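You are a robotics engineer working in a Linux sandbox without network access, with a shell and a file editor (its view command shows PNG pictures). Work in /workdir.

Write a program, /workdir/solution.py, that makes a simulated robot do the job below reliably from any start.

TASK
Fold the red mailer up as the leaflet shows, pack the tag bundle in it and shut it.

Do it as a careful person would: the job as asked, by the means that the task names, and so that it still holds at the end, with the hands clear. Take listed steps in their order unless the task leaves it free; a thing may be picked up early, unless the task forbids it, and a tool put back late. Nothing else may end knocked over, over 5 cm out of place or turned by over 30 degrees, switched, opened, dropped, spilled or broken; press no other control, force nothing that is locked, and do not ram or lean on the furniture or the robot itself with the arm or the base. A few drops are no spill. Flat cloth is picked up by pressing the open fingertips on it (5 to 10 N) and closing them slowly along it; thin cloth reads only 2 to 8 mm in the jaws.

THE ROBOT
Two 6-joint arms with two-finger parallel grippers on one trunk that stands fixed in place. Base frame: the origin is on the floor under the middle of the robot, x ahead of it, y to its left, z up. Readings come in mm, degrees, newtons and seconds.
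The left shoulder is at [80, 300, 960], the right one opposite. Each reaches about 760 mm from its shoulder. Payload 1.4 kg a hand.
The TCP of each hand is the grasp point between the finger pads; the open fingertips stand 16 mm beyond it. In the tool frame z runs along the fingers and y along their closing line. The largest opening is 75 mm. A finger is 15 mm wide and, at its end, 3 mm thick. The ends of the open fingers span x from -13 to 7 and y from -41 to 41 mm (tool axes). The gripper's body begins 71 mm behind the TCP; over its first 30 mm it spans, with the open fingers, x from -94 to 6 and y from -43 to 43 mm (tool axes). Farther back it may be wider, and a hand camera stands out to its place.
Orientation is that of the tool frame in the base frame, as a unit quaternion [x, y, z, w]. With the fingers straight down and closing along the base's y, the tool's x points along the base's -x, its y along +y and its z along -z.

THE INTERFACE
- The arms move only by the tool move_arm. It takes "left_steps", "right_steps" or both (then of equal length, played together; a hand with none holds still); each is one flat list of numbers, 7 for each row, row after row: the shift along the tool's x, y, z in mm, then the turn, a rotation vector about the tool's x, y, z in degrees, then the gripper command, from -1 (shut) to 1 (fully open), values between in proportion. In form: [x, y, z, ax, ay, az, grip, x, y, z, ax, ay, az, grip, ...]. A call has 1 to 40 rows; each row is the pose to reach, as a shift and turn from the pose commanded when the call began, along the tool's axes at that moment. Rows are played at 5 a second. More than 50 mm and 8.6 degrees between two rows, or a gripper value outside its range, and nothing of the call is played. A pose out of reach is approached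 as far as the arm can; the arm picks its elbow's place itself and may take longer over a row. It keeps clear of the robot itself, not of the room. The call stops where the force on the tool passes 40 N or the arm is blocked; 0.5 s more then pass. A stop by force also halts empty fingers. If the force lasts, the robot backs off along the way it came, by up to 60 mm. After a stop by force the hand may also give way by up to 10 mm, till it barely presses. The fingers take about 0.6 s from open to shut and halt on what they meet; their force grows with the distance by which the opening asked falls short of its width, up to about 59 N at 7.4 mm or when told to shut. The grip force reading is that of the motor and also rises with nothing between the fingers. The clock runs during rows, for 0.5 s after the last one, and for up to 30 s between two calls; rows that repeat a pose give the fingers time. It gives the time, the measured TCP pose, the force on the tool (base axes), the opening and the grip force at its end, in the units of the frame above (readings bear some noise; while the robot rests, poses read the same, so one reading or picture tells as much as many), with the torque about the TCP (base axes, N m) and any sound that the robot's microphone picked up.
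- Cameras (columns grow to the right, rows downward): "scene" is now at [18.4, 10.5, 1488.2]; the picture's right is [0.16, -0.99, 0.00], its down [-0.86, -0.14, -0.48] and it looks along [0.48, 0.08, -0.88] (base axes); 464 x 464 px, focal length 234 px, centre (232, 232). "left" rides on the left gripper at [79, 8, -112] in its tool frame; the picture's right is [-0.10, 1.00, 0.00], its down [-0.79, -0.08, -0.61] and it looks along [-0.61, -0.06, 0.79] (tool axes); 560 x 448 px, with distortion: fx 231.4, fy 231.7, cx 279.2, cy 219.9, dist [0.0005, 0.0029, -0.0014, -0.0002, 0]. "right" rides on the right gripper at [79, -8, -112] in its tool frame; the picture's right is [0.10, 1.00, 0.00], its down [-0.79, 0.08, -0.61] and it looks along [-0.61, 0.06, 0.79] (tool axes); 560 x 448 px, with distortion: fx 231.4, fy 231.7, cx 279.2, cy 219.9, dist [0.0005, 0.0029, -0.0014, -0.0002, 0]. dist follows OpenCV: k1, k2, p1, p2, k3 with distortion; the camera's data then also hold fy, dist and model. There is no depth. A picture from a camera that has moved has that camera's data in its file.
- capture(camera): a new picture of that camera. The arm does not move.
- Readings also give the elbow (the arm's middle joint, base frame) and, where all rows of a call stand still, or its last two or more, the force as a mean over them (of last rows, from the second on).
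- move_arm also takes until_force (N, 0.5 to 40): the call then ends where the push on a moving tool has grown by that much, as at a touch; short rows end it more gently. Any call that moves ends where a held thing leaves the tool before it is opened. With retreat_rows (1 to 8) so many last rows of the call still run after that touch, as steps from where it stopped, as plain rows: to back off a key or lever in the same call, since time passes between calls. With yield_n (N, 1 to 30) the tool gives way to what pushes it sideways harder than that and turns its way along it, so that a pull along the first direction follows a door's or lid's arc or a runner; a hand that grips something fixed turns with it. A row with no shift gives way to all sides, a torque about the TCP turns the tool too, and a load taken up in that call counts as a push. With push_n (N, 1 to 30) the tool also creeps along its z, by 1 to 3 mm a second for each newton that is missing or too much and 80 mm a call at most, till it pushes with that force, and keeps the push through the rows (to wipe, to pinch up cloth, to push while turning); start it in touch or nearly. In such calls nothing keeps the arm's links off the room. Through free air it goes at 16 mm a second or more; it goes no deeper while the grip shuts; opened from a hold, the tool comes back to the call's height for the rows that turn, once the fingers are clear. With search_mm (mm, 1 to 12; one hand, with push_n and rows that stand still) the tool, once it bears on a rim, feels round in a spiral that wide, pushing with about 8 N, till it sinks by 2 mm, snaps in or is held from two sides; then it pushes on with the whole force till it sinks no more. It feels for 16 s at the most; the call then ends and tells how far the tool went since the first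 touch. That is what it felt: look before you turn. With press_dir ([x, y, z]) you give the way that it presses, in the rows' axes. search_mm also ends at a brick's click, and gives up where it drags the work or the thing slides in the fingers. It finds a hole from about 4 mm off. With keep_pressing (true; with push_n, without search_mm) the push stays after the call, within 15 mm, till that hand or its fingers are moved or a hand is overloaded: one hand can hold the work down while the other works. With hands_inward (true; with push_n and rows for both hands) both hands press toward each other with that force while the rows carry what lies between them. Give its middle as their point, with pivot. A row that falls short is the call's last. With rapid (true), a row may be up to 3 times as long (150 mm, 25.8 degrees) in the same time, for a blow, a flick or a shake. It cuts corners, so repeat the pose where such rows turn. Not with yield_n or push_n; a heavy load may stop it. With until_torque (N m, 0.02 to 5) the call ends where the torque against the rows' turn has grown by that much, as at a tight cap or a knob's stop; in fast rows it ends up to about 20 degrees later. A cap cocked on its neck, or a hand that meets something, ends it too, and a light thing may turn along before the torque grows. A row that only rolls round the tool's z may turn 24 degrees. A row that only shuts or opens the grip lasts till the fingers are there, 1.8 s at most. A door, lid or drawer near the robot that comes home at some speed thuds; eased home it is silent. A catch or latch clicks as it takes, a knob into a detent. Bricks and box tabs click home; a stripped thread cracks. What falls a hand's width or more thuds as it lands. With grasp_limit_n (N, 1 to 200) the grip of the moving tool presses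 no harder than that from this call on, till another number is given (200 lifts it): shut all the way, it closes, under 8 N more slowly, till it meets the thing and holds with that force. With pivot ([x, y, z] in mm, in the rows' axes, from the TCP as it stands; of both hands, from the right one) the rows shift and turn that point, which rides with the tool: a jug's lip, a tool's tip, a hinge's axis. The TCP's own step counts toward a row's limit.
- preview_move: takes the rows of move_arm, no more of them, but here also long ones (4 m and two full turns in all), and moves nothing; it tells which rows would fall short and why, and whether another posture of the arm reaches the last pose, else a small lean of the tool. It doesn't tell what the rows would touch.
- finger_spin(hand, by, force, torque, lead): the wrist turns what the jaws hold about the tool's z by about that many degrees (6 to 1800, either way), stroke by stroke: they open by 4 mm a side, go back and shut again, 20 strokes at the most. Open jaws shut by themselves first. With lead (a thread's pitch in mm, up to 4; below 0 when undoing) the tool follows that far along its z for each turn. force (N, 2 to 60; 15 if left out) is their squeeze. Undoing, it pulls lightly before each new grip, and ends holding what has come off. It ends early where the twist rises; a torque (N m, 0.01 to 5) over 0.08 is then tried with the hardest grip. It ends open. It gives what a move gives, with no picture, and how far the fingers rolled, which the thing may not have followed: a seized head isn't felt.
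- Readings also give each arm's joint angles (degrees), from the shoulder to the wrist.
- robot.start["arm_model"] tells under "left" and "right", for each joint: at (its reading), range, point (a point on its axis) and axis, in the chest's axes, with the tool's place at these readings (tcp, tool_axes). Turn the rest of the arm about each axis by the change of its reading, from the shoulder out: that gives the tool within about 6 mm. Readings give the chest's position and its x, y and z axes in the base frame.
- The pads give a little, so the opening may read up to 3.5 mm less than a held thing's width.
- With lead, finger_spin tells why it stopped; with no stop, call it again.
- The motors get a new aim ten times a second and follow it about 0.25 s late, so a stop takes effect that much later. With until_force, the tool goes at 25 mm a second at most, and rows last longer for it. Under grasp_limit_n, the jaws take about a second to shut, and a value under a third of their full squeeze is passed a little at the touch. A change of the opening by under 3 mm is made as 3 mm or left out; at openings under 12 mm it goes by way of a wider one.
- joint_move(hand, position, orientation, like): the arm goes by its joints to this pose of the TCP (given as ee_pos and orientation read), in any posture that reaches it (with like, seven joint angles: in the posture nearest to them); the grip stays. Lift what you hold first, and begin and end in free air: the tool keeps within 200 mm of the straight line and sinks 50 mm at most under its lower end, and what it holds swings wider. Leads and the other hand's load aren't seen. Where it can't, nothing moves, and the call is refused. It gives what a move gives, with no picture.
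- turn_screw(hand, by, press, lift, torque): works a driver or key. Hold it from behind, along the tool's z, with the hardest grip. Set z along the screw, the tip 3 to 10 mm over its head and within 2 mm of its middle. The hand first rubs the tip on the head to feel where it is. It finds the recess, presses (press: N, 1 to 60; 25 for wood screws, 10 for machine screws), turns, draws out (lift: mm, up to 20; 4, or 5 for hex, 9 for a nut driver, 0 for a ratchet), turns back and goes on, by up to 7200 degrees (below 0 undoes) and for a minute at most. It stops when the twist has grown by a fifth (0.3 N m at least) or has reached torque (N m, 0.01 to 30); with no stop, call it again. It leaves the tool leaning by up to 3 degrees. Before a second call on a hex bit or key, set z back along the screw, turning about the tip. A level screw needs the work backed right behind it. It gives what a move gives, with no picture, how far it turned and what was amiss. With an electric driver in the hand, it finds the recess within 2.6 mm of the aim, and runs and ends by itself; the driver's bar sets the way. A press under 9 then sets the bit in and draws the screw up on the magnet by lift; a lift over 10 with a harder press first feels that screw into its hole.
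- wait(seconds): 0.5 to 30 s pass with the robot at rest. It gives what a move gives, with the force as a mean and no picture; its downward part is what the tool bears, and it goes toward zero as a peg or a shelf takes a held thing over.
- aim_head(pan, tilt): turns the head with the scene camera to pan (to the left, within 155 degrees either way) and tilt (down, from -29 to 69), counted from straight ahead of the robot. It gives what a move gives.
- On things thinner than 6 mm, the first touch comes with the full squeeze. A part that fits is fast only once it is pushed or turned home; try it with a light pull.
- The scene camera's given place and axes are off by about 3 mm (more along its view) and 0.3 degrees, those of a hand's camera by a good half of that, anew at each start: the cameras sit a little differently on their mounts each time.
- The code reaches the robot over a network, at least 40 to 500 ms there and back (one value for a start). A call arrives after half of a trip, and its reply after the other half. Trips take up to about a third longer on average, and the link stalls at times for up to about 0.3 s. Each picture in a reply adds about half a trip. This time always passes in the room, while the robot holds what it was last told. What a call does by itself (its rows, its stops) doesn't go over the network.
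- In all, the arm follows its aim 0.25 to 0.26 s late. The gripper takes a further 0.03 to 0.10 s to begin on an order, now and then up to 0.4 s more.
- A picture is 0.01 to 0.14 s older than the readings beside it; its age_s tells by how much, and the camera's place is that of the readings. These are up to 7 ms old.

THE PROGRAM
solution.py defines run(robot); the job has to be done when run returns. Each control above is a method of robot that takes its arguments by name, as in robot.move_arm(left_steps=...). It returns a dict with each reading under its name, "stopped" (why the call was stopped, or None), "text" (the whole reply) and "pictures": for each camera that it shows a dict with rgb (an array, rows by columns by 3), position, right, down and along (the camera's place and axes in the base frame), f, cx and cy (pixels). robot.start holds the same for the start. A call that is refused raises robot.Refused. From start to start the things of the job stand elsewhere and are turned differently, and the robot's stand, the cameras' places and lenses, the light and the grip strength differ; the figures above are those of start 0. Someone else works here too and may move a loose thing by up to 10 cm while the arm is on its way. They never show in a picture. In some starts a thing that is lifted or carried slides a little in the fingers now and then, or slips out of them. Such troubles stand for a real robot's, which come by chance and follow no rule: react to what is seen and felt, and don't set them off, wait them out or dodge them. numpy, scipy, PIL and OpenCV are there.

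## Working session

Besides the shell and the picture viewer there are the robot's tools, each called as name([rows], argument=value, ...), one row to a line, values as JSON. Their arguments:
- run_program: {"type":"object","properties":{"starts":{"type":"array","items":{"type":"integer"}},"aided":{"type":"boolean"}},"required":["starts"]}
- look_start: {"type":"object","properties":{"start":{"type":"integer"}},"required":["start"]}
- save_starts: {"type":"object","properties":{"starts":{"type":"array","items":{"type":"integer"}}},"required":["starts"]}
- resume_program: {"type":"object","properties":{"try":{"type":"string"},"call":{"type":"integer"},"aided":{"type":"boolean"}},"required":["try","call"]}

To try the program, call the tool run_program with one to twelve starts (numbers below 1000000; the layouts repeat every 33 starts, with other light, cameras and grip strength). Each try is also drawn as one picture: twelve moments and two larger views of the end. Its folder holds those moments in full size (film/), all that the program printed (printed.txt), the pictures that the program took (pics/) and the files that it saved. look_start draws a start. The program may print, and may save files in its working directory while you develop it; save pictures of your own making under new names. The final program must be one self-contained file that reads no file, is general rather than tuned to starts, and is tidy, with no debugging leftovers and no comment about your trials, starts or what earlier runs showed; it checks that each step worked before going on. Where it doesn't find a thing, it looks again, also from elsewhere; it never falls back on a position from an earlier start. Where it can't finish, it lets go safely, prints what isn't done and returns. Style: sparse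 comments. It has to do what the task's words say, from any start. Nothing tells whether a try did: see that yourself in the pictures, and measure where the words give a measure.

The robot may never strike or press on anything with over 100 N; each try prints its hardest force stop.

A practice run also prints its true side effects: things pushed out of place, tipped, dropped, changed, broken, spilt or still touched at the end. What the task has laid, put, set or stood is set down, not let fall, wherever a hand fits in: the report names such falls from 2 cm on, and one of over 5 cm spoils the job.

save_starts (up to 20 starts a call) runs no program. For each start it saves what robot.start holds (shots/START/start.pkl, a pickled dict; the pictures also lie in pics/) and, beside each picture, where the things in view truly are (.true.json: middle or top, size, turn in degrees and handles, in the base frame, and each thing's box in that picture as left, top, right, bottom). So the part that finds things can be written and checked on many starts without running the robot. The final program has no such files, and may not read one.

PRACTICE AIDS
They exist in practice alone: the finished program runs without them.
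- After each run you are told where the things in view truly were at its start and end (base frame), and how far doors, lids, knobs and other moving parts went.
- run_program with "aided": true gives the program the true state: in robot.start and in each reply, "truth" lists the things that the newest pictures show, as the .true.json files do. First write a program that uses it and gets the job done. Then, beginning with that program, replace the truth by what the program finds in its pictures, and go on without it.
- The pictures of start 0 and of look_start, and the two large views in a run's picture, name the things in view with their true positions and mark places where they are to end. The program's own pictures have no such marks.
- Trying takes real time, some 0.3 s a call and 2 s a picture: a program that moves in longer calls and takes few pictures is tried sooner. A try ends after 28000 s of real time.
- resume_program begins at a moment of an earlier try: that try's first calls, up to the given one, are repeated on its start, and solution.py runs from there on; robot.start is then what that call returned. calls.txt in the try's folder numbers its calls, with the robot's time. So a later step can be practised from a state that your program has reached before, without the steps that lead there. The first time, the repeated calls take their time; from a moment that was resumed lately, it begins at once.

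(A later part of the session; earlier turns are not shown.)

```bash
cd /workdir && sed -n 225,350p dev/k_job.py
```

```text
        self.park('right')
        self.drag_by_lid()

    def drag_by_lid(self):
        """Takes the blank to where its front wall sticks out over the table's edge."""
        goal = self.overhang_place()
        path = way_to(self.box.place, goal)
        backs = np.maximum.accumulate([self.upright(place) for place in path])
        back, aim = backs[-1], goal
        self.go('left', *[self.lid_grip(a, 0, place=place).shifted(UP * 4) for a, place in zip(backs, path)], speed=100)
        self.box = self.box.but({'back': back, 'lid': 0})
        for _ in range(2):
            self.box = self.box.at_place(goal)
            miss = (Mailer(goal).at(-42, -RIM) - self.see().at(-42, -RIM))[0]
            if not 1.5 < abs(miss) < 25:
                break
            aim = aim + (miss, 0, 0)
            self.go('left', self.lid_grip(back, 0, place=aim).shifted(UP * 4), speed=50)
        box, wide = self.box, self.lid_grip(back, 0, OPEN, place=aim)
        self.hold('right', [self.arms['left'].aim, wide], [box], [(104, 0), (150, 0)], 12, gripping=True)
        self.go('left', wide, wide.shifted(box.way(-150, 0)), speed=100)
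        self.box = box.but({'back': 72, 'lid': -12})
        self.let_go('right')
        self.park()

    # ------------------------------------------------------------ front wall

    def front_room(self, box, lean):
        return self.room('left', [front_push(box, lean, 0, 0).shifted(box.way(0, -lean / 2))])

    def overhang_place(self):
        return choose((self.edge_place + (x, 0, 0) for x in range(14)), lambda place: self.front_room(Mailer(place), 8), 2, -np.inf)

    def bring_to_edge(self):
        """Shoves the blank, if need be, to where a finger gets below the edge of its front wall."""
        lag = 0
        for _ in range(8):
            self.park()
            overhang = self.table.front - self.box.at(-42, -RIM)[0]
            if 4 < overhang < 35 and abs(wrap(self.box.place[2] + 85)) < 18 and self.front_room(self.box, 6) > 0:
                return
            path = way_to(self.box.place, self.overhang_place() + (lag, 0, 0))
            self.shove(path)
            lag = np.clip(path[-1][0] - self.box.place[0], -8, 8)
        raise Trouble("the front wall doesn't stick out over the table's edge")

    def front_wall(self):
        hand = 'left'
        self.bring_to_edge()
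        self.loose.add('front')
        lean = choose(range(16, 5, -1), partial(self.front_room, self.box), 1)

        def push(angle, share=1.0):
            return front_push(self.box, lean, angle, share)
        self.hold('right', [push(a) for a in range(0, 141, 20)] + [wall_grip(self.box, 88)],
                  [self.box.but({'front': a}) for a in (90, 140)], [(40, 22), (55, 10)], 24)
        start = front_push(self.see(), lean, 0, 0).shifted(self.box.way(0, -lean / 2))
        # a more upright hand has the room to come down farther from the edge
        beside = front_push(self.box, lean - 4, 0, 0).shifted(self.box.way(0, -lean / 2 - 4))
        self.travel(hand, beside.shifted(self.box.way(0, 12, 30)))
        self.go(hand, beside.shifted(UP * 14), beside, speed=35); self.peek()  #D
        self.go(hand, start, speed=35); self.peek()  #D
        self.go(hand, push(0), speed=35); self.peek()  #D
        self.play({hand: [push(a) for a in np.r_[0, 0:40:2.5]]})
        self.peek()  #D
        self.play({hand: [push(a) for a in range(40, 141, 5)] + [push(a, 0) for a in range(135, 80, -10)]})
        if self.see({'front': 80}, {'front': 0}).angles['front'] < 50:
            raise Trouble("the front wall doesn't lift")
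        self.go(hand, wall_grip(self.box, 88, 30), *[wall_grip(self.box, 88)] * 3, speed=60, grasp_limit_n=30)
        self.let_go('right')
        self.park('right')
        self.drag_to_bench(partial(wall_grip, angle=88))
        self.box = self.box.but({'front': 74})
        self.go(hand, wall_grip(self.box, 74), *[wall_grip(self.box, 74, 30)] * 2, speed=60)
        self.release(hand)

    def drag_to_bench(self, grip):
        """Takes the box, which the left hand holds, to where the hands have room."""
        self.go('left', *[grip(Mailer(place)) for place in way_to(self.box.place, self.bench_place)], speed=80)
        self.box = self.box.at_place(self.bench_place)

    def centre_box(self):
        """Brings the box back to its place if it has got away from it."""
        miss = self.box.place - self.bench_place
        if np.abs(miss[:2]).max() < 25 and abs(wrap(miss[2])) < 10:
            return

        def room(grip):
            return self.room('left', [grip(self.box)], card=card_points(self.box, only=['lid', 'tuck', ('wing', -1)]))
        grip = partial(wall_grip, angle=self.box.angles['front'])
        if self.box.angles['outer', -1] > 80:
            grip = choose((partial(side_grip, tilt=tilt) for tilt in (25, 35, 45, 15)), room, least=-np.inf)
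            if room(grip) < 0:
                return
        wide = grip(self.box, width=26)
        self.travel('left', wide.shifted(-60 * wide.R[:, 2]))
        self.confirm()
        self.go('left', wide, *[grip(self.box)] * 3, speed=60, grasp_limit_n=30)
        self.drag_to_bench(grip)
        self.go('left', *[grip(self.box, width=26)] * 3)
        self.release('left')
        self.see(place=(12, 12, 10))

    # ------------------------------------------------------------ ears

    def ear_push(self, s, wall, angle, share=1.0, tilt=38):
        box, name, t = self.box, (wall + ' ear', s), 1 if wall == 'back' else -1
        bent = box.but({name: angle, wall: np.interp(angle, (0, 110, 160), (box.angles[wall], 58, 45))})
        p, turn = bent.at(s * (EAR + 29), t * (WALL + 15), -4, name), np.interp(angle, (0, 90, 160), (-10, 0, 35))
        p += bent.way(0, t, 0, wall) * max(TABLE + 9 - p[2], 0) / sin(bent.angles[wall])
        tilt = np.interp(angle, (10, 50), (tilt, 38))
        R = facing(WORKER[s], p, box.way(-s * cos(turn) * sin(tilt), t * sin(turn) * sin(38), -cos(tilt)), box.way(-s, 0))
        return Aim(p, R, SHUT, share * moment('ear', angle) / 29 * bent.way(0, 0, 1, name), vec(1, 0, 16))

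    def ears(self, s):
        hand = WORKER[s]
        self.centre_box()
        work = [self.ear_push(s, wall, a) for wall in WALLS for a in (-25, 60, 110, 160)]
        self.hold(OTHER[hand], work, [self.box], [(-s * 10, 0), (-s * 25, 0)])
        self.see()
        for wall in WALLS:
            things = self.bundle.points()
            pushes = (partial(self.ear_push, s, wall, tilt=tilt) for tilt in (38, 33, 29))
            name, push = (wall + ' ear', s), choose(pushes, lambda push: hand_gap(push(-27), things).min(), 7, -np.inf)
            self.loose.add(name)
            for dwell in (10, 25, 40):
```

```bash
cd /workdir && cat dev/m_run.py dev/h_move.py
```

```text
# ---------------------------------------------------------------- the job

class Job(Folder):
    def __init__(self, robot):
        super().__init__(robot)
        self.ready = self.packed = False

    def prepare(self):
        self.survey()
        self.calibrate(3)
        self.clear_bundle()
        self.bring_blank()
        self.calibrate(5)
        self.clear_bundle()
        self.ready = True

    def pack(self):
        self.centre_box()
        for _ in range(4):
            self.find_bundle()
            inside, beside = (Bundle((*self.box.at(u, v)[:2], self.box.place[2])) for u, v in ((0, 2), (172, -15)))
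            if self.carry_bundle(inside):
                break
            if self.bundle.gap(beside.origin[None]) < -20 and abs(sin(self.bundle.place[2] - beside.place[2])) < 0.2:
                raise Trouble("the right arm doesn't reach into the box")
            if not self.carry_bundle(beside):
                self.drag_bundle(beside.origin)
            self.park()
        self.park()
        self.see()
        u, v, _ = self.box.local(self.find_bundle().origin)
        self.packed = abs(u) < 13 and abs(v) < 18

    def settled(self, name):
        return name not in self.loose and self.box.angles[name] > 75

    def steps(self):
        """Each step's name and action, what the creases may look like if it breaks off, and whether it is done."""
        def folded(*names, least=62):
            return lambda: all(self.box.angles[name] > least for name in names)

        def states(names, *options):
            return [dict(zip(names, angles)) for angles in options]
        yield 'finding the things', self.prepare, [], lambda: self.ready
        yield 'back wall', self.back_wall, states(('back', 'lid'), (), (70, -10), (25, 25), (0, 0)), folded('back', least=55)
        yield 'front wall', self.front_wall, states(('front',), (), (72,), (35,), (0,)), folded('front', least=55)
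        for s in (-1, 1):
            ears = [(wall + ' ear', s) for wall in WALLS]
            yield f'{WORKER[s]} ears', partial(self.ears, s), states(ears, (), (88, 88), (88, 0), (0, 0)), folded(*ears)
        for s in (1, -1):
            outcomes = states([*side_angles(s, 0, 0, 0), *WALLS], (48, 50, 40, 68, 65), (0, 17, 3, 66, 64), (0, 0, 0, 55, 50))
            yield f'{WORKER[s]} side wall', partial(self.side, s), outcomes, partial(self.settled, ('inner', s))
        yield 'packing the tag bundle', self.pack, [], lambda: self.packed
        for s in (1, -1):
            yield f'{WORKER[s]} wing', partial(self.wing, s), states([('wing', s)], (), (62,), (0,)), partial(self.settled, ('wing', s))
        yield 'shutting the lid', self.lid, states(('lid', 'tuck'), (), (91, 88), (50, 55), (-8, 50)), partial(self.settled, 'lid')

    def attempt(self, action, outcomes, done):
        for _ in range(4):
            try:
                action()
                if outcomes and 'tuck' not in self.loose:
                    self.see()
            except Trouble as trouble:
                print('Trouble:', trouble)
                self.troubled()  #D
                self.free_hands()
                with suppress(Trouble):
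                    if outcomes:
                        self.see(*({name: outcome[name] for name in self.loose & set(outcome)} for outcome in outcomes))
            if done():
                return True
        return False

    def work(self):
        """Does the steps in their order; gives the names of those that are left."""
        steps = list(self.steps())
        for k, (name, *step) in enumerate(steps):
            if self.skipped(k, name): continue  #D
            try:
                if self.attempt(*step):
                    continue
            except Exception as error:
                print('Error:', repr(error))
                self.crashed()  #D
            with suppress(Exception):
                self.free_hands()
            return [name for name, *_ in steps[k:]]
        return []


def run(robot):
    left = Job(robot).work()
    print('Not done: ' + ', '.join(left) if left else 'The mailer is packed and shut.')


# ---------------------------------------------------------------- moving the blank and the bundle about

SPOTS = [vec(u, v, CARD) for u, v in ((-104, 0), (104, 0), (0, 138), (0, 0), (0, -66), (-155, 0), (155, 0), (0, 203), (-55, 0), (55, 0))]
SIDE_SPOTS = [vec(u, v, CARD) for v in (0, 28) for u in (-104, 104, -155, 155)]
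BLANK = card_points(Mailer((0, 0, 0)))[::2] - TABLE * UP
CORNERS = np.vstack([(outline + np.roll(outline, k, axis=0)) / 2 for outline in OUTLINES.values() for k in (0, 1)])
BALANCE = vec(0, 45, 0)
CELLS, CELL, HOME = (28, 24, 48), vec(12, 20, 7.5), (5, 10, 0)  # a grid of the blank's places; HOME is the first place's cell
FACES = [vec(u, v, 0) for u, v in ((1, 0), (0, 1), (-1, 0), (0, -1))]
GRIP_STYLES = [(tilt, turn, flip) for tilt in (0, 10, 20, 30, 40) for turn in (0, 180) for flip in (1, -1)]


def blank_points(places, points=BLANK):
    """Points of the flat blank at each of some places."""
    (x, y, turn), (u, v, z) = np.transpose(places)[..., None], points.T
    return np.stack(np.broadcast_arrays(x + u * cos(turn) - v * sin(turn), y + u * sin(turn) + v * cos(turn), z + TABLE), axis=-1)


def places_between(*stops, step=12):
    path = [stops[0]]
    for a, b in zip(stops, stops[1:]):
        count = int((np.linalg.norm((b - a)[:2]) + 2.4 * abs(b[2] - a[2])) / step) + 1
        path += [a + (b - a) * (i + 1) / count for i in range(count)]
    return path


def outward(hand, p):
    """The bearing and distance of a point from a shoulder."""
    x, y = (p - shoulder(hand))[:2]
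    return np.degrees(np.arctan2(y, x)), np.hypot(x, y)


def leaning(hand, p, tilt):
    """The shut fingers on a point, the hand leaning toward its shoulder."""
    out = outward(hand, p)[0]
    R = frame(pointing(out - 15 * SIGN[hand], tilt), -pointing(out, 90))
    return Aim(p, R, tip=lowest_tip(R))


def bundle_grip(bundle, style, lift=0.0, width=OPEN):
    tilt, turn, flip = style
    R = bundle.R @ spin([0, 0, turn]) @ frame(vec(-sin(tilt), 0, -cos(tilt)), vec(flip, 0, 0))
    return Aim(bundle.origin + UP * (7 + lift) + R[:, 2] * (8, 8, 0), R, width, tip=lowest_tip(R) * (1, 0, 1))


class Mover(Eyes):
    @property
    def first_place(self):
        """Where the left hand reaches the tip of the flat lid."""
        return vec(max(380, self.table.front + 52), 110, 0)

    @property
    def edge_place(self):
        """Where the front wall sticks out over the table's edge."""
        return vec(self.table.front + 79, 100, -80) if self.table.front < 345 else vec(self.table.front + 73, 100, -90)

    @property
    def bench_place(self):
        return vec(max(410, self.table.front + 54), max(75, self.table.right + 220), -90)

    def blank_room(self, places, bundle):
        points = blank_points(places, CORNERS)
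        return np.min([self.table.leaflet_gap(points), points[..., 0].min(1) - 130,
                       self.table.margin(blank_points(places, BALANCE[None])[:, 0]) - 25,
                       np.full(len(places), 99) if bundle is None else bundle.gap(points)], axis=0)

    def route(self, bundle):
        """Places along which the flat blank gets to the first place with the least effort, and that effort."""
        cells, start = np.indices(CELLS).reshape(3, -1).T, self.box.place
        places = self.first_place + (cells - HOME) * CELL
        x, _, turn = places.T
        room = np.concatenate([self.blank_room(part, bundle) for part in np.array_split(places, 64)])
        toll = 1 + np.maximum(18 - room, 0) ** 2 / 16 + np.maximum(x - 500, 0) / 60
        # flaps that droop beyond the table's edge catch on it as they come back, so turning near it costs more too
        depth = np.clip([(OUTLINES[name][:, :2] @ [cos(turn), -sin(turn)]).max(0) + x - self.table.front for name in CREASES], -15, 15)

        def number(cell):
            return np.ravel_multi_index(np.transpose(cell), CELLS, ('clip', 'clip', 'wrap'))
        moves = np.mgrid[-1:2, -1:2, -1:2].reshape(3, -1).T
        ends = [number(cells + move) for move in moves]
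        costs = [np.linalg.norm(move * CELL * (1, 1, 2.4)) * toll[end] + abs(move[2]) * np.maximum(self.table.front + 110 - x, 0) / 2
                 + 8 * np.maximum(depth[:, end] - depth, 0).sum(0) for move, end in zip(moves, ends)]
        graph = csr_matrix((np.ravel(costs), (np.ravel(ends), np.tile(number(cells), len(moves)))))
        effort, onward = dijkstra(graph, indices=number(HOME), return_predecessors=True)
        way = [number(np.round((start - self.first_place) / CELL).astype(int) + HOME)]
        while onward[way[-1]] >= 0:
            way.append(onward[way[-1]])
        stops = np.array([start, *places[way[3:-2:3] + way[-1:]]])
        stops[:, 2] = np.unwrap(stops[:, 2], period=360)
        return list(stops), effort[way[0]]

    def shove_plan(self, path):
        """Fingertips of both hands on flat panels of the blank along a path of its places, or None."""
        checked = [self.box.at_place(path[i]) for i in np.linspace(0, len(path) - 1, 5).astype(int)]
        things, flat, raised = None if self.bundle is None else self.bundle.points(), SPOTS, self.box.angles['back'] > 20
        if raised:
            things, flat = np.vstack([things, *map(raised_points, checked[::2])]), SIDE_SPOTS
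        middle, best = self.box.at(*BALANCE), (2, None)
        for spots in ((a, b) for a in flat for b in flat if np.linalg.norm(a - b) > 145):
            points = np.array([[blank.at(*spot) for spot in spots] for blank in checked])
            far = [max(outward(hand, p[k])[1] for p in points) for k, hand in enumerate(HANDS)]
            if max(far) > 640 or (points[:, 0, 1] - points[:, 1, 1]).min() < 22 or self.table.margin(points).min() < 12:
                continue
            # should one finger slip, the other must not draw the blank off the table
            if self.table.margin(middle + points - points[0]).min() < min(self.table.margin(middle) - 8, 20):
                continue
            tilts = [np.clip((d - 440) / 3.6, 12, 44) for d in far]
            aims = [[leaning(hand, p[k], tilts[k]) for k, hand in enumerate(HANDS)] for p in points]
            if raised:
                aims.append([aim.but(push=8 * unit(way)) for aim, way in zip(aims[-1], points[-1] - points[0] + UP / 100)])
            best = max(best, (min(min(self.room('left', [a], b, things), self.room('right', [b], a, things)) for a, b in aims),
                              (spots, tilts)), key=lambda x: x[0])
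            if best[0] > 12:
                break
        if best[1]:
            return {hand: [leaning(hand, Mailer(place).at(*spot), tilt) for place in path]
                    for hand, spot, tilt in zip(HANDS, *best[1])}

    def as_felt(self, hand, aims):
        """Aims on a surface, at the height at which the fingertip has met it."""
        rise = self.arms[hand].actual(aims[0].tip).p[2] - aims[0].p[2]
        show(self, hand, '    felt')  #D
        return [aim.shifted(UP * np.clip(rise, -3, 8)) for aim in aims]

    def drag(self, rows, force, speed=80):
        """Presses fingertips down, takes along what lies under them, and lifts them."""
        self.together({h: [r[0].shifted(UP * 3), r[0].but(push=-UP * 4), r[0].but(push=-UP * force)] for h, r in rows.items()}, 50)
        pulls, rows = {}, {hand: self.as_felt(hand, aims) for hand, aims in rows.items()}
        for hand, aims in rows.items():
            ways = np.gradient([a.p for a in aims], axis=0)
            ways /= np.linalg.norm(ways, axis=1, keepdims=True) + 0.5
            drawn = [a.but(push=force * (0.55 * way - UP)) for a, way in zip(aims, ways)]
            pulls[hand] = drawn + [drawn[-1], aims[-1].but(push=-force * UP)]
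        self.together(pulls, speed)
        for hand in rows: show(self, hand, '    pulled')  #D
        self.together({hand: [aims[-1], aims[-1].shifted(UP * 30)] for hand, aims in rows.items()}, 60)

    def shove(self, path, briskly=False):
        """Moves the blank along as much of a path as the hands can in one go; whether it has caught on something."""
        blank = self.box
        plans = (self.shove_plan(path[:count]) for count in dict.fromkeys(min(n, len(path)) for n in (16, 12, 9, 6, 3)))
        rows = next(filter(None, plans), None)
        if rows is None:
            path = places_between(blank.place, blank.place + np.clip(path[-1] - blank.place, (-45, -90, 0), (45, 90, 0)))
            rows = self.pull_plan(path)
        for hand in HANDS:
            if hand not in rows or self.room(OTHER[hand], [rows.get(OTHER[hand], rows[hand])[0]], alone=False) < 10:
                self.park(hand)
        for hand, aims in rows.items():
            self.travel(hand, aims[0].shifted(UP * 30))
        if apart(self.see(), blank) > 8:
            return briskly
        self.drag({hand: aims[:-1:3] + aims[-1:] if briskly else aims for hand, aims in rows.items()}, 14, 240 if briskly else 80)
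        self.box = planned = blank.at_place(path[max(map(len, rows.values())) - 1])
        return apart(self.see(place=(15, 15, 12)), planned) > 0.6 * apart(blank, planned) > 25

    def bring_blank(self):
        """Shoves and turns the flat blank to the first place."""
        caught = False
        for _ in range(20):
            miss = self.first_place - self.box.place
            if np.abs(miss[:2]).max() < 15 and abs(wrap(miss[2])) < 7:
                return self.park()
            *stops, end = self.route(self.bundle)[0]
            past = np.clip((end - stops[-1]) / 2, (-4, -4, -8), (4, 4, 8))
            caught = self.shove(places_between(*stops, end + past), caught)
        raise Trouble("the flat mailer doesn't go to its place")

    def pull_plan(self, path):
        """One fingertip draws the blank toward where both hands reach it."""
        points = [Mailer(place).at(0, 25, CARD) for place in path]
        hand = min(HANDS, key=lambda h: outward(h, points[0])[1])
        tilt = np.clip((outward(hand, points[0])[1] - 440) / 3.6, 12, 44)
        return {hand: [leaning(hand, p, tilt) for p in points]}

    def bundle_room(self, bundle):
        """How far a bundle stays from where the mailer is going to be worked on."""
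        blanks = blank_points(places_between(self.first_place, self.edge_place, step=50) + [self.bench_place])
        x, y, _ = side = np.mgrid[-135:136:15, -255:1:15, 0:1].reshape(3, -1)
        side = side.T + vec(*self.bench_place[:2], TABLE)
        return min(bundle.gap(np.vstack([*blanks, side[np.abs(x) < 80]])),
                   bundle.gap(side[(x < 60 - 0.33 * y) & (x > 0.12 * y - 82)]) + 21)

    def clear_bundle(self):
        """Puts the bundle aside if it lies in the way of the folding."""
        for _ in range(4):
            bundle = self.bundle or self.find_bundle()
            table, card, most = self.table, card_points(self.box), self.route(None)[1] + 250
            if (bundle.gap(card) > 3 and self.bundle_room(bundle) > 8 and self.route(bundle)[1] < most
                    and outward('right', bundle.origin)[1] < 625):
                return self.park()

            def merit(place):
                gaps = (self.bundle_room(place), place.gap(card), table.leaflet_gap(place.points()) - 15, table.margin(place.origin) - 15,
                        place.origin[1] - table.right - 30 * abs(sin(place.place[2])))
                return min(*gaps, 30) + min(gaps) / 10 - max(outward('right', place.origin)[1] - 520, 0) / 6 - apart(place, bundle) / 100
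            places = [Bundle((x, y, turn)) for x in np.arange(table.front + 60, table.front + 400, 25)
                      for y in table.right + vec(42, 65, 90) for turn in (0, 25, 55, 90)]
            places = sorted(places, key=merit, reverse=True)[:14]
            places = [place for place in places[:8] if self.route(place)[1] < most] + places
            there = np.linalg.norm(places[0].origin - bundle.origin) < 15
            if there and merit(places[0]) < merit(bundle) + 4:
                return self.park()
            if not any(self.carry_bundle(place) for place in places):
                if there:
                    return self.park()
                self.drag_bundle(places[0].origin)
            self.park()
            self.see()
            self.find_bundle()

    def in_box(self, bundle):
        u, v, _ = self.box.local(bundle.origin)
        return self.box.angles['outer', 1] > 80 and abs(u) < SIDE and abs(v) < WALL

    def way_over_table(self, goal):
        """Places and heights that take the bundle, low over the table, to its goal or to the side of the box."""
        start, stops = self.bundle.place, [goal.place]
        if self.in_box(self.bundle):
            return [(self.bundle, 6)]
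        if self.in_box(goal):
            u, v, _ = self.box.local(self.bundle.origin)
            stops = [vec(*self.box.at(u, v)[:2], bundle.place[2])
                     for u, v, bundle in ((max(u, 195), v, self.bundle), (195, -8, goal), (168, -8, goal))]
        places = [Bundle(place) for place in places_between(start, *stops, step=35)]
        walls = card_points(self.box)
        walls = walls[np.abs(walls[:, 2] - TABLE - 25) < 18]
        low = 12 if not len(walls) or min(place.gap(walls) for place in places[1:]) > 6 else 56
        return [(place, low) for place in places]

    def way_down(self, start, goal):
        """Places and heights that take the bundle on to its goal, only just over the box's wall."""
        if not self.in_box(goal):
            return [(goal, 6), (goal, 0)]
        stops = [] if self.in_box(start) else [(155, -10, 58), (90, -8, 58), (25, -5, 57), (0, -2, 54)]
        return [(Bundle(goal.place + (*self.box.way(u, v)[:2], 0)), up) for u, v, up in stops + [(0, 0, 7), (0, 0, CARD)]]

    def carry_plan(self, goal):
        """A style of grip and the goal, turned either way round, that the right arm reaches all the way; or None."""
        # over the box, the hand may nudge the open lid back
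        card, nudged = (raised_points(box) for box in (self.box, self.box.but({'lid': min(self.box.angles['lid'], -11)})))

        def clearance(aim, place, up):
            if self.in_box(place):
                return hand_gap(aim, nudged).min() + (3 if up > 30 else 13)
            return hand_gap(aim, card).min(initial=99) - 4

        def room(plan):
            style, end = plan
            ends = [bundle_grip(self.bundle, style, 60), bundle_grip(end, style, 56)]
            if self.room('right', ends) < 4:
                return self.gaps.min()
            stops = [(self.bundle, 0)] + self.way_over_table(end) + self.way_down(self.bundle, end)
            way = [bundle_grip(place, style, up, 58) for place, up in stops]
            return min(self.room('right', ends + way), *(clearance(aim, *stop) for aim, stop in zip(way, stops)))
        goals = [Bundle(goal.like(self.bundle).place + (0, 0, turn)) for turn in (0, 180, -180)]
        goals = [end for end in goals if abs(end.place[2] - self.bundle.place[2]) < 140]
        plan = choose(((style, end) for style in GRIP_STYLES for end in goals), room, 8, -np.inf)
        return plan if room(plan) >= 4 else None

    def carry_bundle(self, goal):
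        """Takes the bundle to a place on the table or in the box; False if the arm can't."""
        hand = 'right'
        for _ in range(4):
            plan = self.carry_plan(goal)
            if plan is None:
                return False
            style, goal = plan
            self.travel(hand, bundle_grip(self.bundle, style, 60))
            expected, self.bundle = self.bundle, search_bundle(self.look(hand), self.bundle) or self.find_bundle()
            self.bundled()  #D
            self.bundle = self.bundle.like(expected)
            if apart(self.bundle, expected) < 9 and not self.parked(hand):
                break
        else:
            raise Trouble("the tag bundle doesn't lie still")
        start, box, way = self.bundle, self.box, self.way_over_table(goal)
        grasp = bundle_grip(start, style, CARD, 66) if self.in_box(start) else bundle_grip(start, style)
        self.go(hand, grasp.shifted(UP * 45), grasp, speed=80)
        self.go(hand, *[grasp.but(width=SHUT)] * 6, grasp_limit_n=20)
        self.check_hold()
        self.bundle = None
        self.go(hand, *[bundle_grip(place, style, up, SHUT) for place, up in way])
        if self.in_box(goal):
            goal = Bundle(goal.place + self.see().place - box.place)
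        *way, over, put = (bundle_grip(place, style, up, SHUT) for place, up in way[-1:] + self.way_down(start, goal))
        self.check_hold()
        self.go(hand, *way)
        self.check_hold()
        self.go(hand, over, put.but(push=-UP * 3), speed=50)
        self.go(hand, *[put.but(width=61)] * 3, put.shifted(UP * 20, width=61), put.shifted(UP * 55, width=61), speed=80)
        self.bundle = goal
        return True

    def check_hold(self):
        if not 48 < self.arms['right'].width < 60:
            raise Trouble("the tag bundle isn't in the fingers")

    def drag_plan(self, spots, pull):
        """Rows for a fingertip that starts at one of these spots of the bundle and goes along a pull, or None."""
        hand, card = 'right', card_points(self.box)

        def fingertip(start, share, roll, azimuth):
            out, far = outward(hand, start + pull * share)
            tilt = np.clip((max(far, outward(hand, start)[1] - 60) - 430) / 4, 20, 66)
            R = frame(pointing(out + azimuth, tilt), -pointing(out + azimuth, 90)) @ spin([0, 0, roll])
            return Aim(start + pull * share, R, tip=lowest_tip(R))

        def room(aims):
            return self.room(hand, aims[::3], card=card)
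        starts = sorted((self.bundle.origin + self.bundle.R @ spot for spot in spots), key=lambda p: outward(hand, p)[1])
        rows = choose(([fingertip(start, share, roll, azimuth) for share in np.linspace(0, 1, 13)] for start in starts[:2]
                       for azimuth in (0, 20, -15) for roll in (30, -30, 55, -55, 90, -90, 0)), room, 4, -np.inf)
        return rows if rows and room(rows) > 0 else None

    def drag_bundle(self, goal):
        """Draws the bundle toward a place with a fingertip: hooked over its far edge, on its top, or against its side."""
        hand, failed = 'right', 0
        for _ in range(6):
            bundle = self.bundle
            pull = (goal - bundle.origin) * 140 / max(np.linalg.norm(goal - bundle.origin), 140)
            behind = [face for face in FACES if bundle.R @ face @ pull <= -0.6 * np.linalg.norm(pull)]
            far = [face for face in behind if bundle.R @ face @ pointing(outward(hand, bundle.origin)[0], 90) > 0.3]
            kinds = ([face * (62, 37, 0) + (u * face[1], 0, 19) for face in far for u in (-30, 0, 30)],
                     [vec(u, 0, 22) for u in (-25, 25)], [face * (64, 39, 0) + UP * 14 for face in behind])
            plans = [rows for spots in kinds if (rows := self.drag_plan(spots, pull))]
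            if not plans:
                raise Trouble("the right arm doesn't reach the tag bundle")
            rows = plans[failed % len(plans)]
            self.travel(hand, rows[0].shifted(UP * 35))
            self.bundle = search_bundle(self.look(hand), bundle) or search_bundle(self.look('scene')) or bundle
            self.bundled()  #D
            if np.linalg.norm(self.bundle.origin - bundle.origin) < 10:
                self.drag({hand: rows}, 7)
                self.bundle = Bundle(bundle.place + pull)
                self.park(hand)
                if (self.find_bundle().origin - bundle.origin) @ pull >= 0.2 * pull @ pull:
                    return
                failed += 1
        raise Trouble("the tag bundle doesn't move")
```

```bash
cd /workdir && cat dev/d_arm.py dev/e_room.py dev/f_hands.py
```

```text
# ---------------------------------------------------------------- moving

POINT = vec(0, 0, 16)  # the ends of the shut fingers, in the tool frame
SHUT, OPEN = 0.0, 75.0


class Trouble(Exception):
    pass


class Aim:
    """A wanted place p of a point of the tool, with its orientation, opening and the force it is to push with."""

    def __init__(self, p, R, width=SHUT, push=(0, 0, 0), tip=POINT):
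        self.p, self.R, self.width = np.array(p, float), R, width
        self.push, self.tip = np.array(push, float), np.array(tip, float)

    def but(self, **changes):
        return Aim(**{**vars(self), **changes})

    def shifted(self, by, **changes):
        return self.but(p=self.p + by, **changes)

    def about(self, tip):
        return self.but(p=self.p + self.R @ (tip - self.tip), tip=tip)

    def tcp(self):
        return self.p - self.R @ self.tip

    def toward(self, b, t):
        def mix(x, y):
            return x + (y - x) * t
        return Aim(mix(self.p, b.p), self.R @ spin(rotvec(self.R.T @ b.R) * t), mix(self.width, b.width),
                   mix(self.push, b.push), mix(self.tip, b.tip))


class Arm:
    def __init__(self, hand, reading):
        self.hand, self.cal, self.astray = hand, CAL_MEAN.copy(), False
        self.read(reading)
        self.sent = self.q.copy()
        self.aim = self.actual()

    def read(self, reading):
        R = Rotation.from_quat(reading[self.hand + '_orientation']).as_matrix()
        self.q = ik(self.hand, np.array(reading[self.hand + '_ee_pos'], float), R)[0]
        self.width = reading[self.hand + '_gripper_width']
        self.force = np.array(reading[self.hand + '_contact_force'], float)  #D

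    def bent(self):
        return self.q + sag(self.hand, self.q) + FLEX * (self.q - self.sent)

    def actual(self, tip=POINT):
        return Aim(*true_pose(self.hand, self.cal, self.bent()), self.width, tip=0 * UP).about(tip)

    def joints(self, aim):
        """The angles to command for an aim, and their margin."""
        B, base = spin([self.cal[9], self.cal[10], 0]), shoulder(self.hand)
        q, slack = ik(self.hand, base + B.T @ (aim.tcp() - base - self.cal[6:9]), B.T @ aim.R)
        p, R, axes, points = fk(self.hand, q)
        give = (1 + FLEX) * np.degrees(levers(axes, points, p + R @ aim.tip) @ aim.push / STIFF)
        q = q - self.cal[:6] - sag(self.hand, q) + give
        return q, min(slack / 2, (q - LIMITS[:, 0]).min(), (LIMITS[:, 1] - q).min())

    def aim_at(self, q, width):
        return Aim(*true_pose(self.hand, self.cal, q + sag(self.hand, q)), width, tip=0 * UP).about(POINT)


class Motion:
    def __init__(self, robot):
        self.robot = robot
        self.arms = {h: Arm(h, robot.start) for h in HANDS}
        self.heard = ''

    def row_count(self, hand, a, b, speed):
        (p0, R0), (p1, R1) = (fk(hand, self.arms[hand].joints(x)[0])[:2] for x in (a, b))
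        far = max(np.linalg.norm(p1 - p0), np.linalg.norm(b.p - a.p))
        return int(max(far / (speed / 5), np.linalg.norm(rotvec(R0.T @ R1)) / min(7, speed / 10), abs(b.width - a.width) / 25) + 0.99) or 1

    def swing(self, hand, aim, start=None, pace=1.0):
        """Rows on which the joints turn evenly."""
        arm = self.arms[hand]
        start = start or arm.aim
        q0, q1 = arm.joints(start)[0], arm.joints(aim)[0]
        poses = [fk(hand, q0 + (q1 - q0) * t)[:2] for t in np.linspace(0, 1, 9)]
        steps = [max(np.linalg.norm(b[0] - a[0]) / 42, np.linalg.norm(rotvec(a[1].T @ b[1])) / 7.5)
                 for a, b in zip(poses, poses[1:])]
        n = int(max(8 * max(steps) / pace, abs(aim.width - start.width) / 25)) + 1
        return [arm.aim_at(q0 + (q1 - q0) * t, start.width + (aim.width - start.width) * t)
                for t in np.arange(1, n) / n] + [aim]

    def play(self, rows, **options):
        """Plays the rows of one hand or both."""
        for hand, aims in rows.items():
            if min(self.arms[hand].joints(aim)[1] for aim in aims) < 0:
                raise Trouble(f"the {hand} arm doesn't reach")
        count = max(map(len, rows.values()))
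        for first in range(0, count, 40):
            steps, ends = {}, {}
            for hand, aims in rows.items():
                arm = self.arms[hand]
                p0, R0 = fk(hand, arm.sent)[:2]
                numbers = []
                for i in range(first, min(first + 40, count)):
                    aim = aims[min(i, len(aims) - 1)]
                    q = arm.joints(aim)[0]
                    p, R = fk(hand, q)[:2]
                    numbers += map(float, [*(R0.T @ (p - p0)), *rotvec(R0.T @ R), np.clip(aim.width / 37.5 - 1, -1, 1)])
                steps[hand + '_steps'], ends[hand] = numbers, (q, aim)
            try:
                self.take(self.robot.move_arm(**steps, **options), ends)
            except self.robot.Refused as refusal:
                raise Trouble(str(refusal))

    def take(self, reply, ends):
        self.heard += reply['text']
        short = reply['stopped'] or ('out of reach' in reply['text'] and 'out of reach')
        for hand, arm in self.arms.items():
            arm.read(reply)
            if hand in ends:
                arm.sent, arm.aim = ends[hand]
            if short:
                arm.sent, arm.astray = arm.q.copy(), True
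                arm.aim = arm.actual()
        if short:
            raise Trouble(f'the arm stopped: {short}')

    def settle(self, hand):
        """Makes the command agree with the arm again after a move that fell short."""
        arm = self.arms[hand]
        p, R = fk(hand, arm.q)[:2]
        with suppress(self.robot.Refused):
            self.take(self.robot.joint_move(hand=hand, position=p.tolist(), orientation=Rotation.from_matrix(R).as_quat().tolist()),
                      {hand: (arm.q.copy(), arm.actual())})
        arm.astray = False

    def go(self, hand, *aims, speed=120, **options):
        self.together({hand: aims}, speed, **options)

    def together(self, ways, speed, **options):
        """Moves the hands, in step, along straight lines through their aims."""
        rows = {hand: [self.arms[hand].aim] for hand in ways}
        for goals in zip(*ways.values()):
            legs = [(hand, rows[hand][-1].about(b.tip), b) for hand, b in zip(ways, goals)]
            count = max(self.row_count(*leg, speed) for leg in legs)
            for hand, a, b in legs:
                rows[hand] += [a.toward(b, (i + 1) / count) for i in range(count)]
        self.play({hand: aims[1:] for hand, aims in rows.items()}, **options)

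    def pause(self, seconds):
        self.take(self.robot.wait(seconds=seconds), {})


# ---------------------------------------------------------------- room for the hands

def block(*corners):
    hull = ConvexHull(np.array(corners, float))
    return np.unique(hull.equations.round(5), axis=0), hull.points


def slab(*levels):
    """A convex piece from its cuts across the tool: (z, x from, x to, y from, y to) each."""
    return block(*[(x, y, z) for z, x0, x1, y0, y1 in levels for x in (x0, x1) for y in (y0, y1)])


FINGER = [slab((16, -5, 7, 0, 2.8), (-13, -33, 7, 0, 9)), slab((-13, -33, 7, 0, 9), (-52, -72, 7, 0, 25), (-68, -80, 7, 0, 25))]
PALM = [slab((-64, -94, 7, -43, 43), (-101, -94, 7, -43, 43)), slab((-101, -78, -10, -34, 34), (-170, -78, -10, -34, 34)),
        slab((-100, -10, 100, -20, 20), (-138, -10, 100, -20, 20))]
# balls round the links: link, place, radius
BALLS = np.array([(0, 0, 0, -150, 43), (0, 12, 0, -80, 36), (0, 16, 0, -17, 36), (1, -5, 0, -60, 49), (1, -67, 0, 0, 36),
                  (1, 0, 0, -6, 36), (2, -44, 0, -150, 33), (2, -55, 22, -72, 41), (2, -55, -22, -72, 41),
                  (2, -20, 0, -35, 30), (2, 88, 0, -120, 14)], float)


def skin(pieces, step=14):
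    """Points along the edges of convex pieces."""
    points = [a + (b - a) * t for _, corners in pieces for i, a in enumerate(corners) for j, b in enumerate(corners[:i])
              if i ^ j in (1, 2) or i - j == 4 for t in np.linspace(0, 1, int(np.linalg.norm(b - a) / step) + 2)]
    return np.unique(np.round(points, 2), axis=0)


FINGER_SKIN, PALM_SKIN = skin(FINGER), skin(PALM, 20)


def hand_points(aim):
    finger = FINGER_SKIN + (0, aim.width / 2, 0)
    return np.vstack([finger, finger * (1, -1, 1), PALM_SKIN]) @ aim.R.T + aim.tcp()


def hand_gap(aim, points):
    """How far each point is from the hand."""
    local = (points - aim.tcp()) @ aim.R
    beside = np.column_stack([local[:, 0], np.abs(local[:, 1]) - aim.width / 2, local[:, 2]])
    return np.min([(p @ planes[:, :3].T + planes[:, 3]).max(1)
                   for p, pieces in ((beside, FINGER), (local, PALM)) for planes, _ in pieces], axis=0)


def arm_balls(hand, q):
    p, R, axes, points = fk(hand, q)
    links = [(frame(points[k] - points[k - 1], cross(axes[1], points[k] - points[k - 1])), points[k]) for k in (3, 4)]
    links.append((R, p))
    return np.array([links[int(b[0])][0] @ b[1:4] + links[int(b[0])][1] for b in BALLS])


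def arms_gap(left, right):
    """The room between the two arms' links, from their balls."""
    gap = cdist(left, right) - BALLS[:, 4:] - BALLS[:, 4]
    gap[7:, 7:] = np.inf
    return gap.min()


def body_gap(points, radius=0):
    """How far points stay from the slab that carries the arms."""
    ahead, above = points[:, 0] - 170, np.abs(points[:, 2] - 830) - 40
    return (np.hypot(np.maximum(ahead, 0), np.maximum(above, 0)) + np.minimum(np.maximum(ahead, above), 0) - radius).min()


def arm_pieces(hand, q, aim):
    """The arm and its hand as convex pieces, a little too large, for masking them in pictures."""
    ball = np.array([unit(v) for v in np.mgrid[-1:2, -1:2, -1:2].reshape(3, -1).T if v.any()])
    points = fk(hand, q)[3]
    links = [np.vstack([a + (b - a) * t + ball * 52 for t in (0, 0.5, 1)]) for a, b in zip(points[1:4], points[2:5])]
    fingers = [(skin([piece]) + (0, aim.width / 2, 0)) * (1, side, 1) for piece in FINGER for side in (1, -1)]
    return links, [piece @ aim.R.T + aim.tcp() for piece in fingers + [skin([piece]) for piece in PALM]]


# ---------------------------------------------------------------- hands at the table

PARK = vec(-45, 0, 100, 70, 90, 0)


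def pointing(azimuth, tilt):
    return vec(cos(azimuth) * sin(tilt), sin(azimuth) * sin(tilt), -cos(tilt))


def lowest_tip(R):
    """The point of the shut fingers that meets the table first."""
    return vec(1 - np.clip(30 * R[2, 0], -6, 6), -np.clip(15 * R[2, 1], -2.7, 2.7), 16)


def facing(hand, p, z, x, most=106):
    """An orientation with z as given and x as near to the wanted way as the wrist can roll."""
    R = frame(z, x)
    for _ in range(4):
        roll = ik(hand, p - R @ POINT, R)[0][5]
        R = R @ spin([0, 0, SIGN[hand] * (roll - np.clip(roll, -most, most))])
    return R


class Hands(Motion):
    def __init__(self, robot):
        super().__init__(robot)
        self.box = self.bundle = self.table = self.gaps = None

    def shape(self, hand, aim):
        q, margin = self.arms[hand].joints(aim)
        return aim, hand_points(aim), arm_balls(hand, q), (q, margin)

    def room(self, hand, aims, other=None, card=None, floor=None, alone=True):
        """The least room, in mm, that a hand has at these aims; a joint's margin counts 1 mm a degree."""
        beside, its_points, its_balls, _ = self.shape(OTHER[hand], other or self.arms[OTHER[hand]].aim)
        gaps = []
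        for aim, points, balls, (q, margin) in (self.shape(hand, aim) for aim in aims):
            commanded = hand_points(Aim(*fk(hand, q)[:2], aim.width, tip=0 * UP))
            gaps.append([margin, arms_gap(balls, its_balls), hand_gap(aim, its_points).min(), hand_gap(beside, points).min(),
                         min(body_gap(points), body_gap(commanded)) + 6, body_gap(balls[:6], BALLS[:6, 4]),
                         points[-len(PALM_SKIN):, 2].min() - TABLE if floor is None else points[:, 2].min() - TABLE - floor,
                         99 if card is None else min(hand_gap(aim, card).min(), (cdist(card, balls[:6]) - BALLS[:6, 4]).min()),
                         self.table.leaflet_gap(points)])
        self.gaps = np.min(gaps, axis=0)
        return self.gaps.min() if alone else self.gaps[1:4].min()

    def things(self):
        points = card_points(self.box)
        return points if self.bundle is None else np.vstack([points, self.bundle.points()])

    def travel(self, hand, goal):
        """Takes a free hand to a goal on a way that keeps clear of everything."""
        arm, things = self.arms[hand], self.things()
        start = arm.aim.but(push=0 * UP)
        middle = (arm.joints(start)[0] + arm.joints(goal)[0]) / 2
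        park = arm.aim_at(PARK, goal.width)
        ways = [[]] + [[arm.aim_at(middle - (0, up, 0, 0, 0, 0), goal.width)] for up in (8, 16, 26)]
        for up in (50, 110):
            a, b = start.shifted(UP * up), goal.shifted(UP * up)
            ways += [[a], [b], [a, b]]
        a, b = (x.shifted(-50 * x.R[:, 2] + 20 * UP) for x in (start, goal))
        ways += [[a], [b], [a, b], [park], [a, park, b]]
        for x, y, z in ((0, 70, 30), (0, 140, 50), (-50, 100, 40), (60, 100, 40)):
            a, b = (end.shifted(vec(x, y * SIGN[hand], z)) for end in (start, goal))
            ways += [[a], [b], [a, b]]
        ways += [[arm.aim_at(middle + x, goal.width)] for x in np.random.default_rng(0).normal(0, 22, (40, 6))]
        needed = min(self.room(hand, [start, goal], card=things, floor=0) - 3, 15)
        best = -np.inf, None
        for way in ways:
            stops = [start] + way + [goal]
            rows = sum((self.swing(hand, b, a) for a, b in zip(stops, stops[1:])), [])
            best = max(best, (self.room(hand, rows, card=things, floor=0), rows), key=lambda x: x[0])
            if best[0] >= needed:
                break
        if best[0] < min(needed, 2):
            raise Trouble(f'no free way for the {hand} hand')
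        self.play({hand: best[1]})

    def parked(self, hand):
        return np.abs(self.arms[hand].sent - PARK).max() < 10

    def park(self, *hands):
        for hand in hands or HANDS:
            if not self.parked(hand):
                self.travel(hand, self.arms[hand].aim_at(PARK, SHUT))

    def let_go(self, hand, back=60):
        aim = self.arms[hand].aim.but(push=0 * UP)
        self.go(hand, aim, aim.shifted(UP * 4), aim.shifted(-aim.R[:, 2] * back), speed=90)

    def free_hands(self):
        """Lets go of whatever the hands hold or press on, and takes them out of the way."""
        order = sorted(HANDS, key=lambda hand: np.linalg.norm(self.arms[hand].aim.push))
        for hand in order:
            arm = self.arms[hand]
            with suppress(Trouble):
                if arm.astray:
                    self.settle(hand)
                if not self.parked(hand):
                    loose = arm.actual().but(width=min(arm.width + 16, OPEN))
                    ways = [loose.shifted(way * far) for far in (70, 40) for way in (-loose.R[:, 2], UP, unit(UP - loose.R[:, 2]))]
                    self.go(hand, loose, loose, choose(ways, lambda aim: self.room(hand, [aim]), 5, -np.inf), speed=60, grasp_limit_n=200)
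        for hand in order * 2:
            with suppress(Trouble):
                self.park(hand)


def choose(options, room, enough=10, least=0):
    """The first option with enough room, else the one with the most."""
    best = -np.inf, None
    for option in options:
        best = max(best, (room(option), option), key=lambda x: x[0])
        if best[0] >= enough:
            break
    if best[0] < least:
        raise Trouble('no room for the hands')
    return best[1]
```

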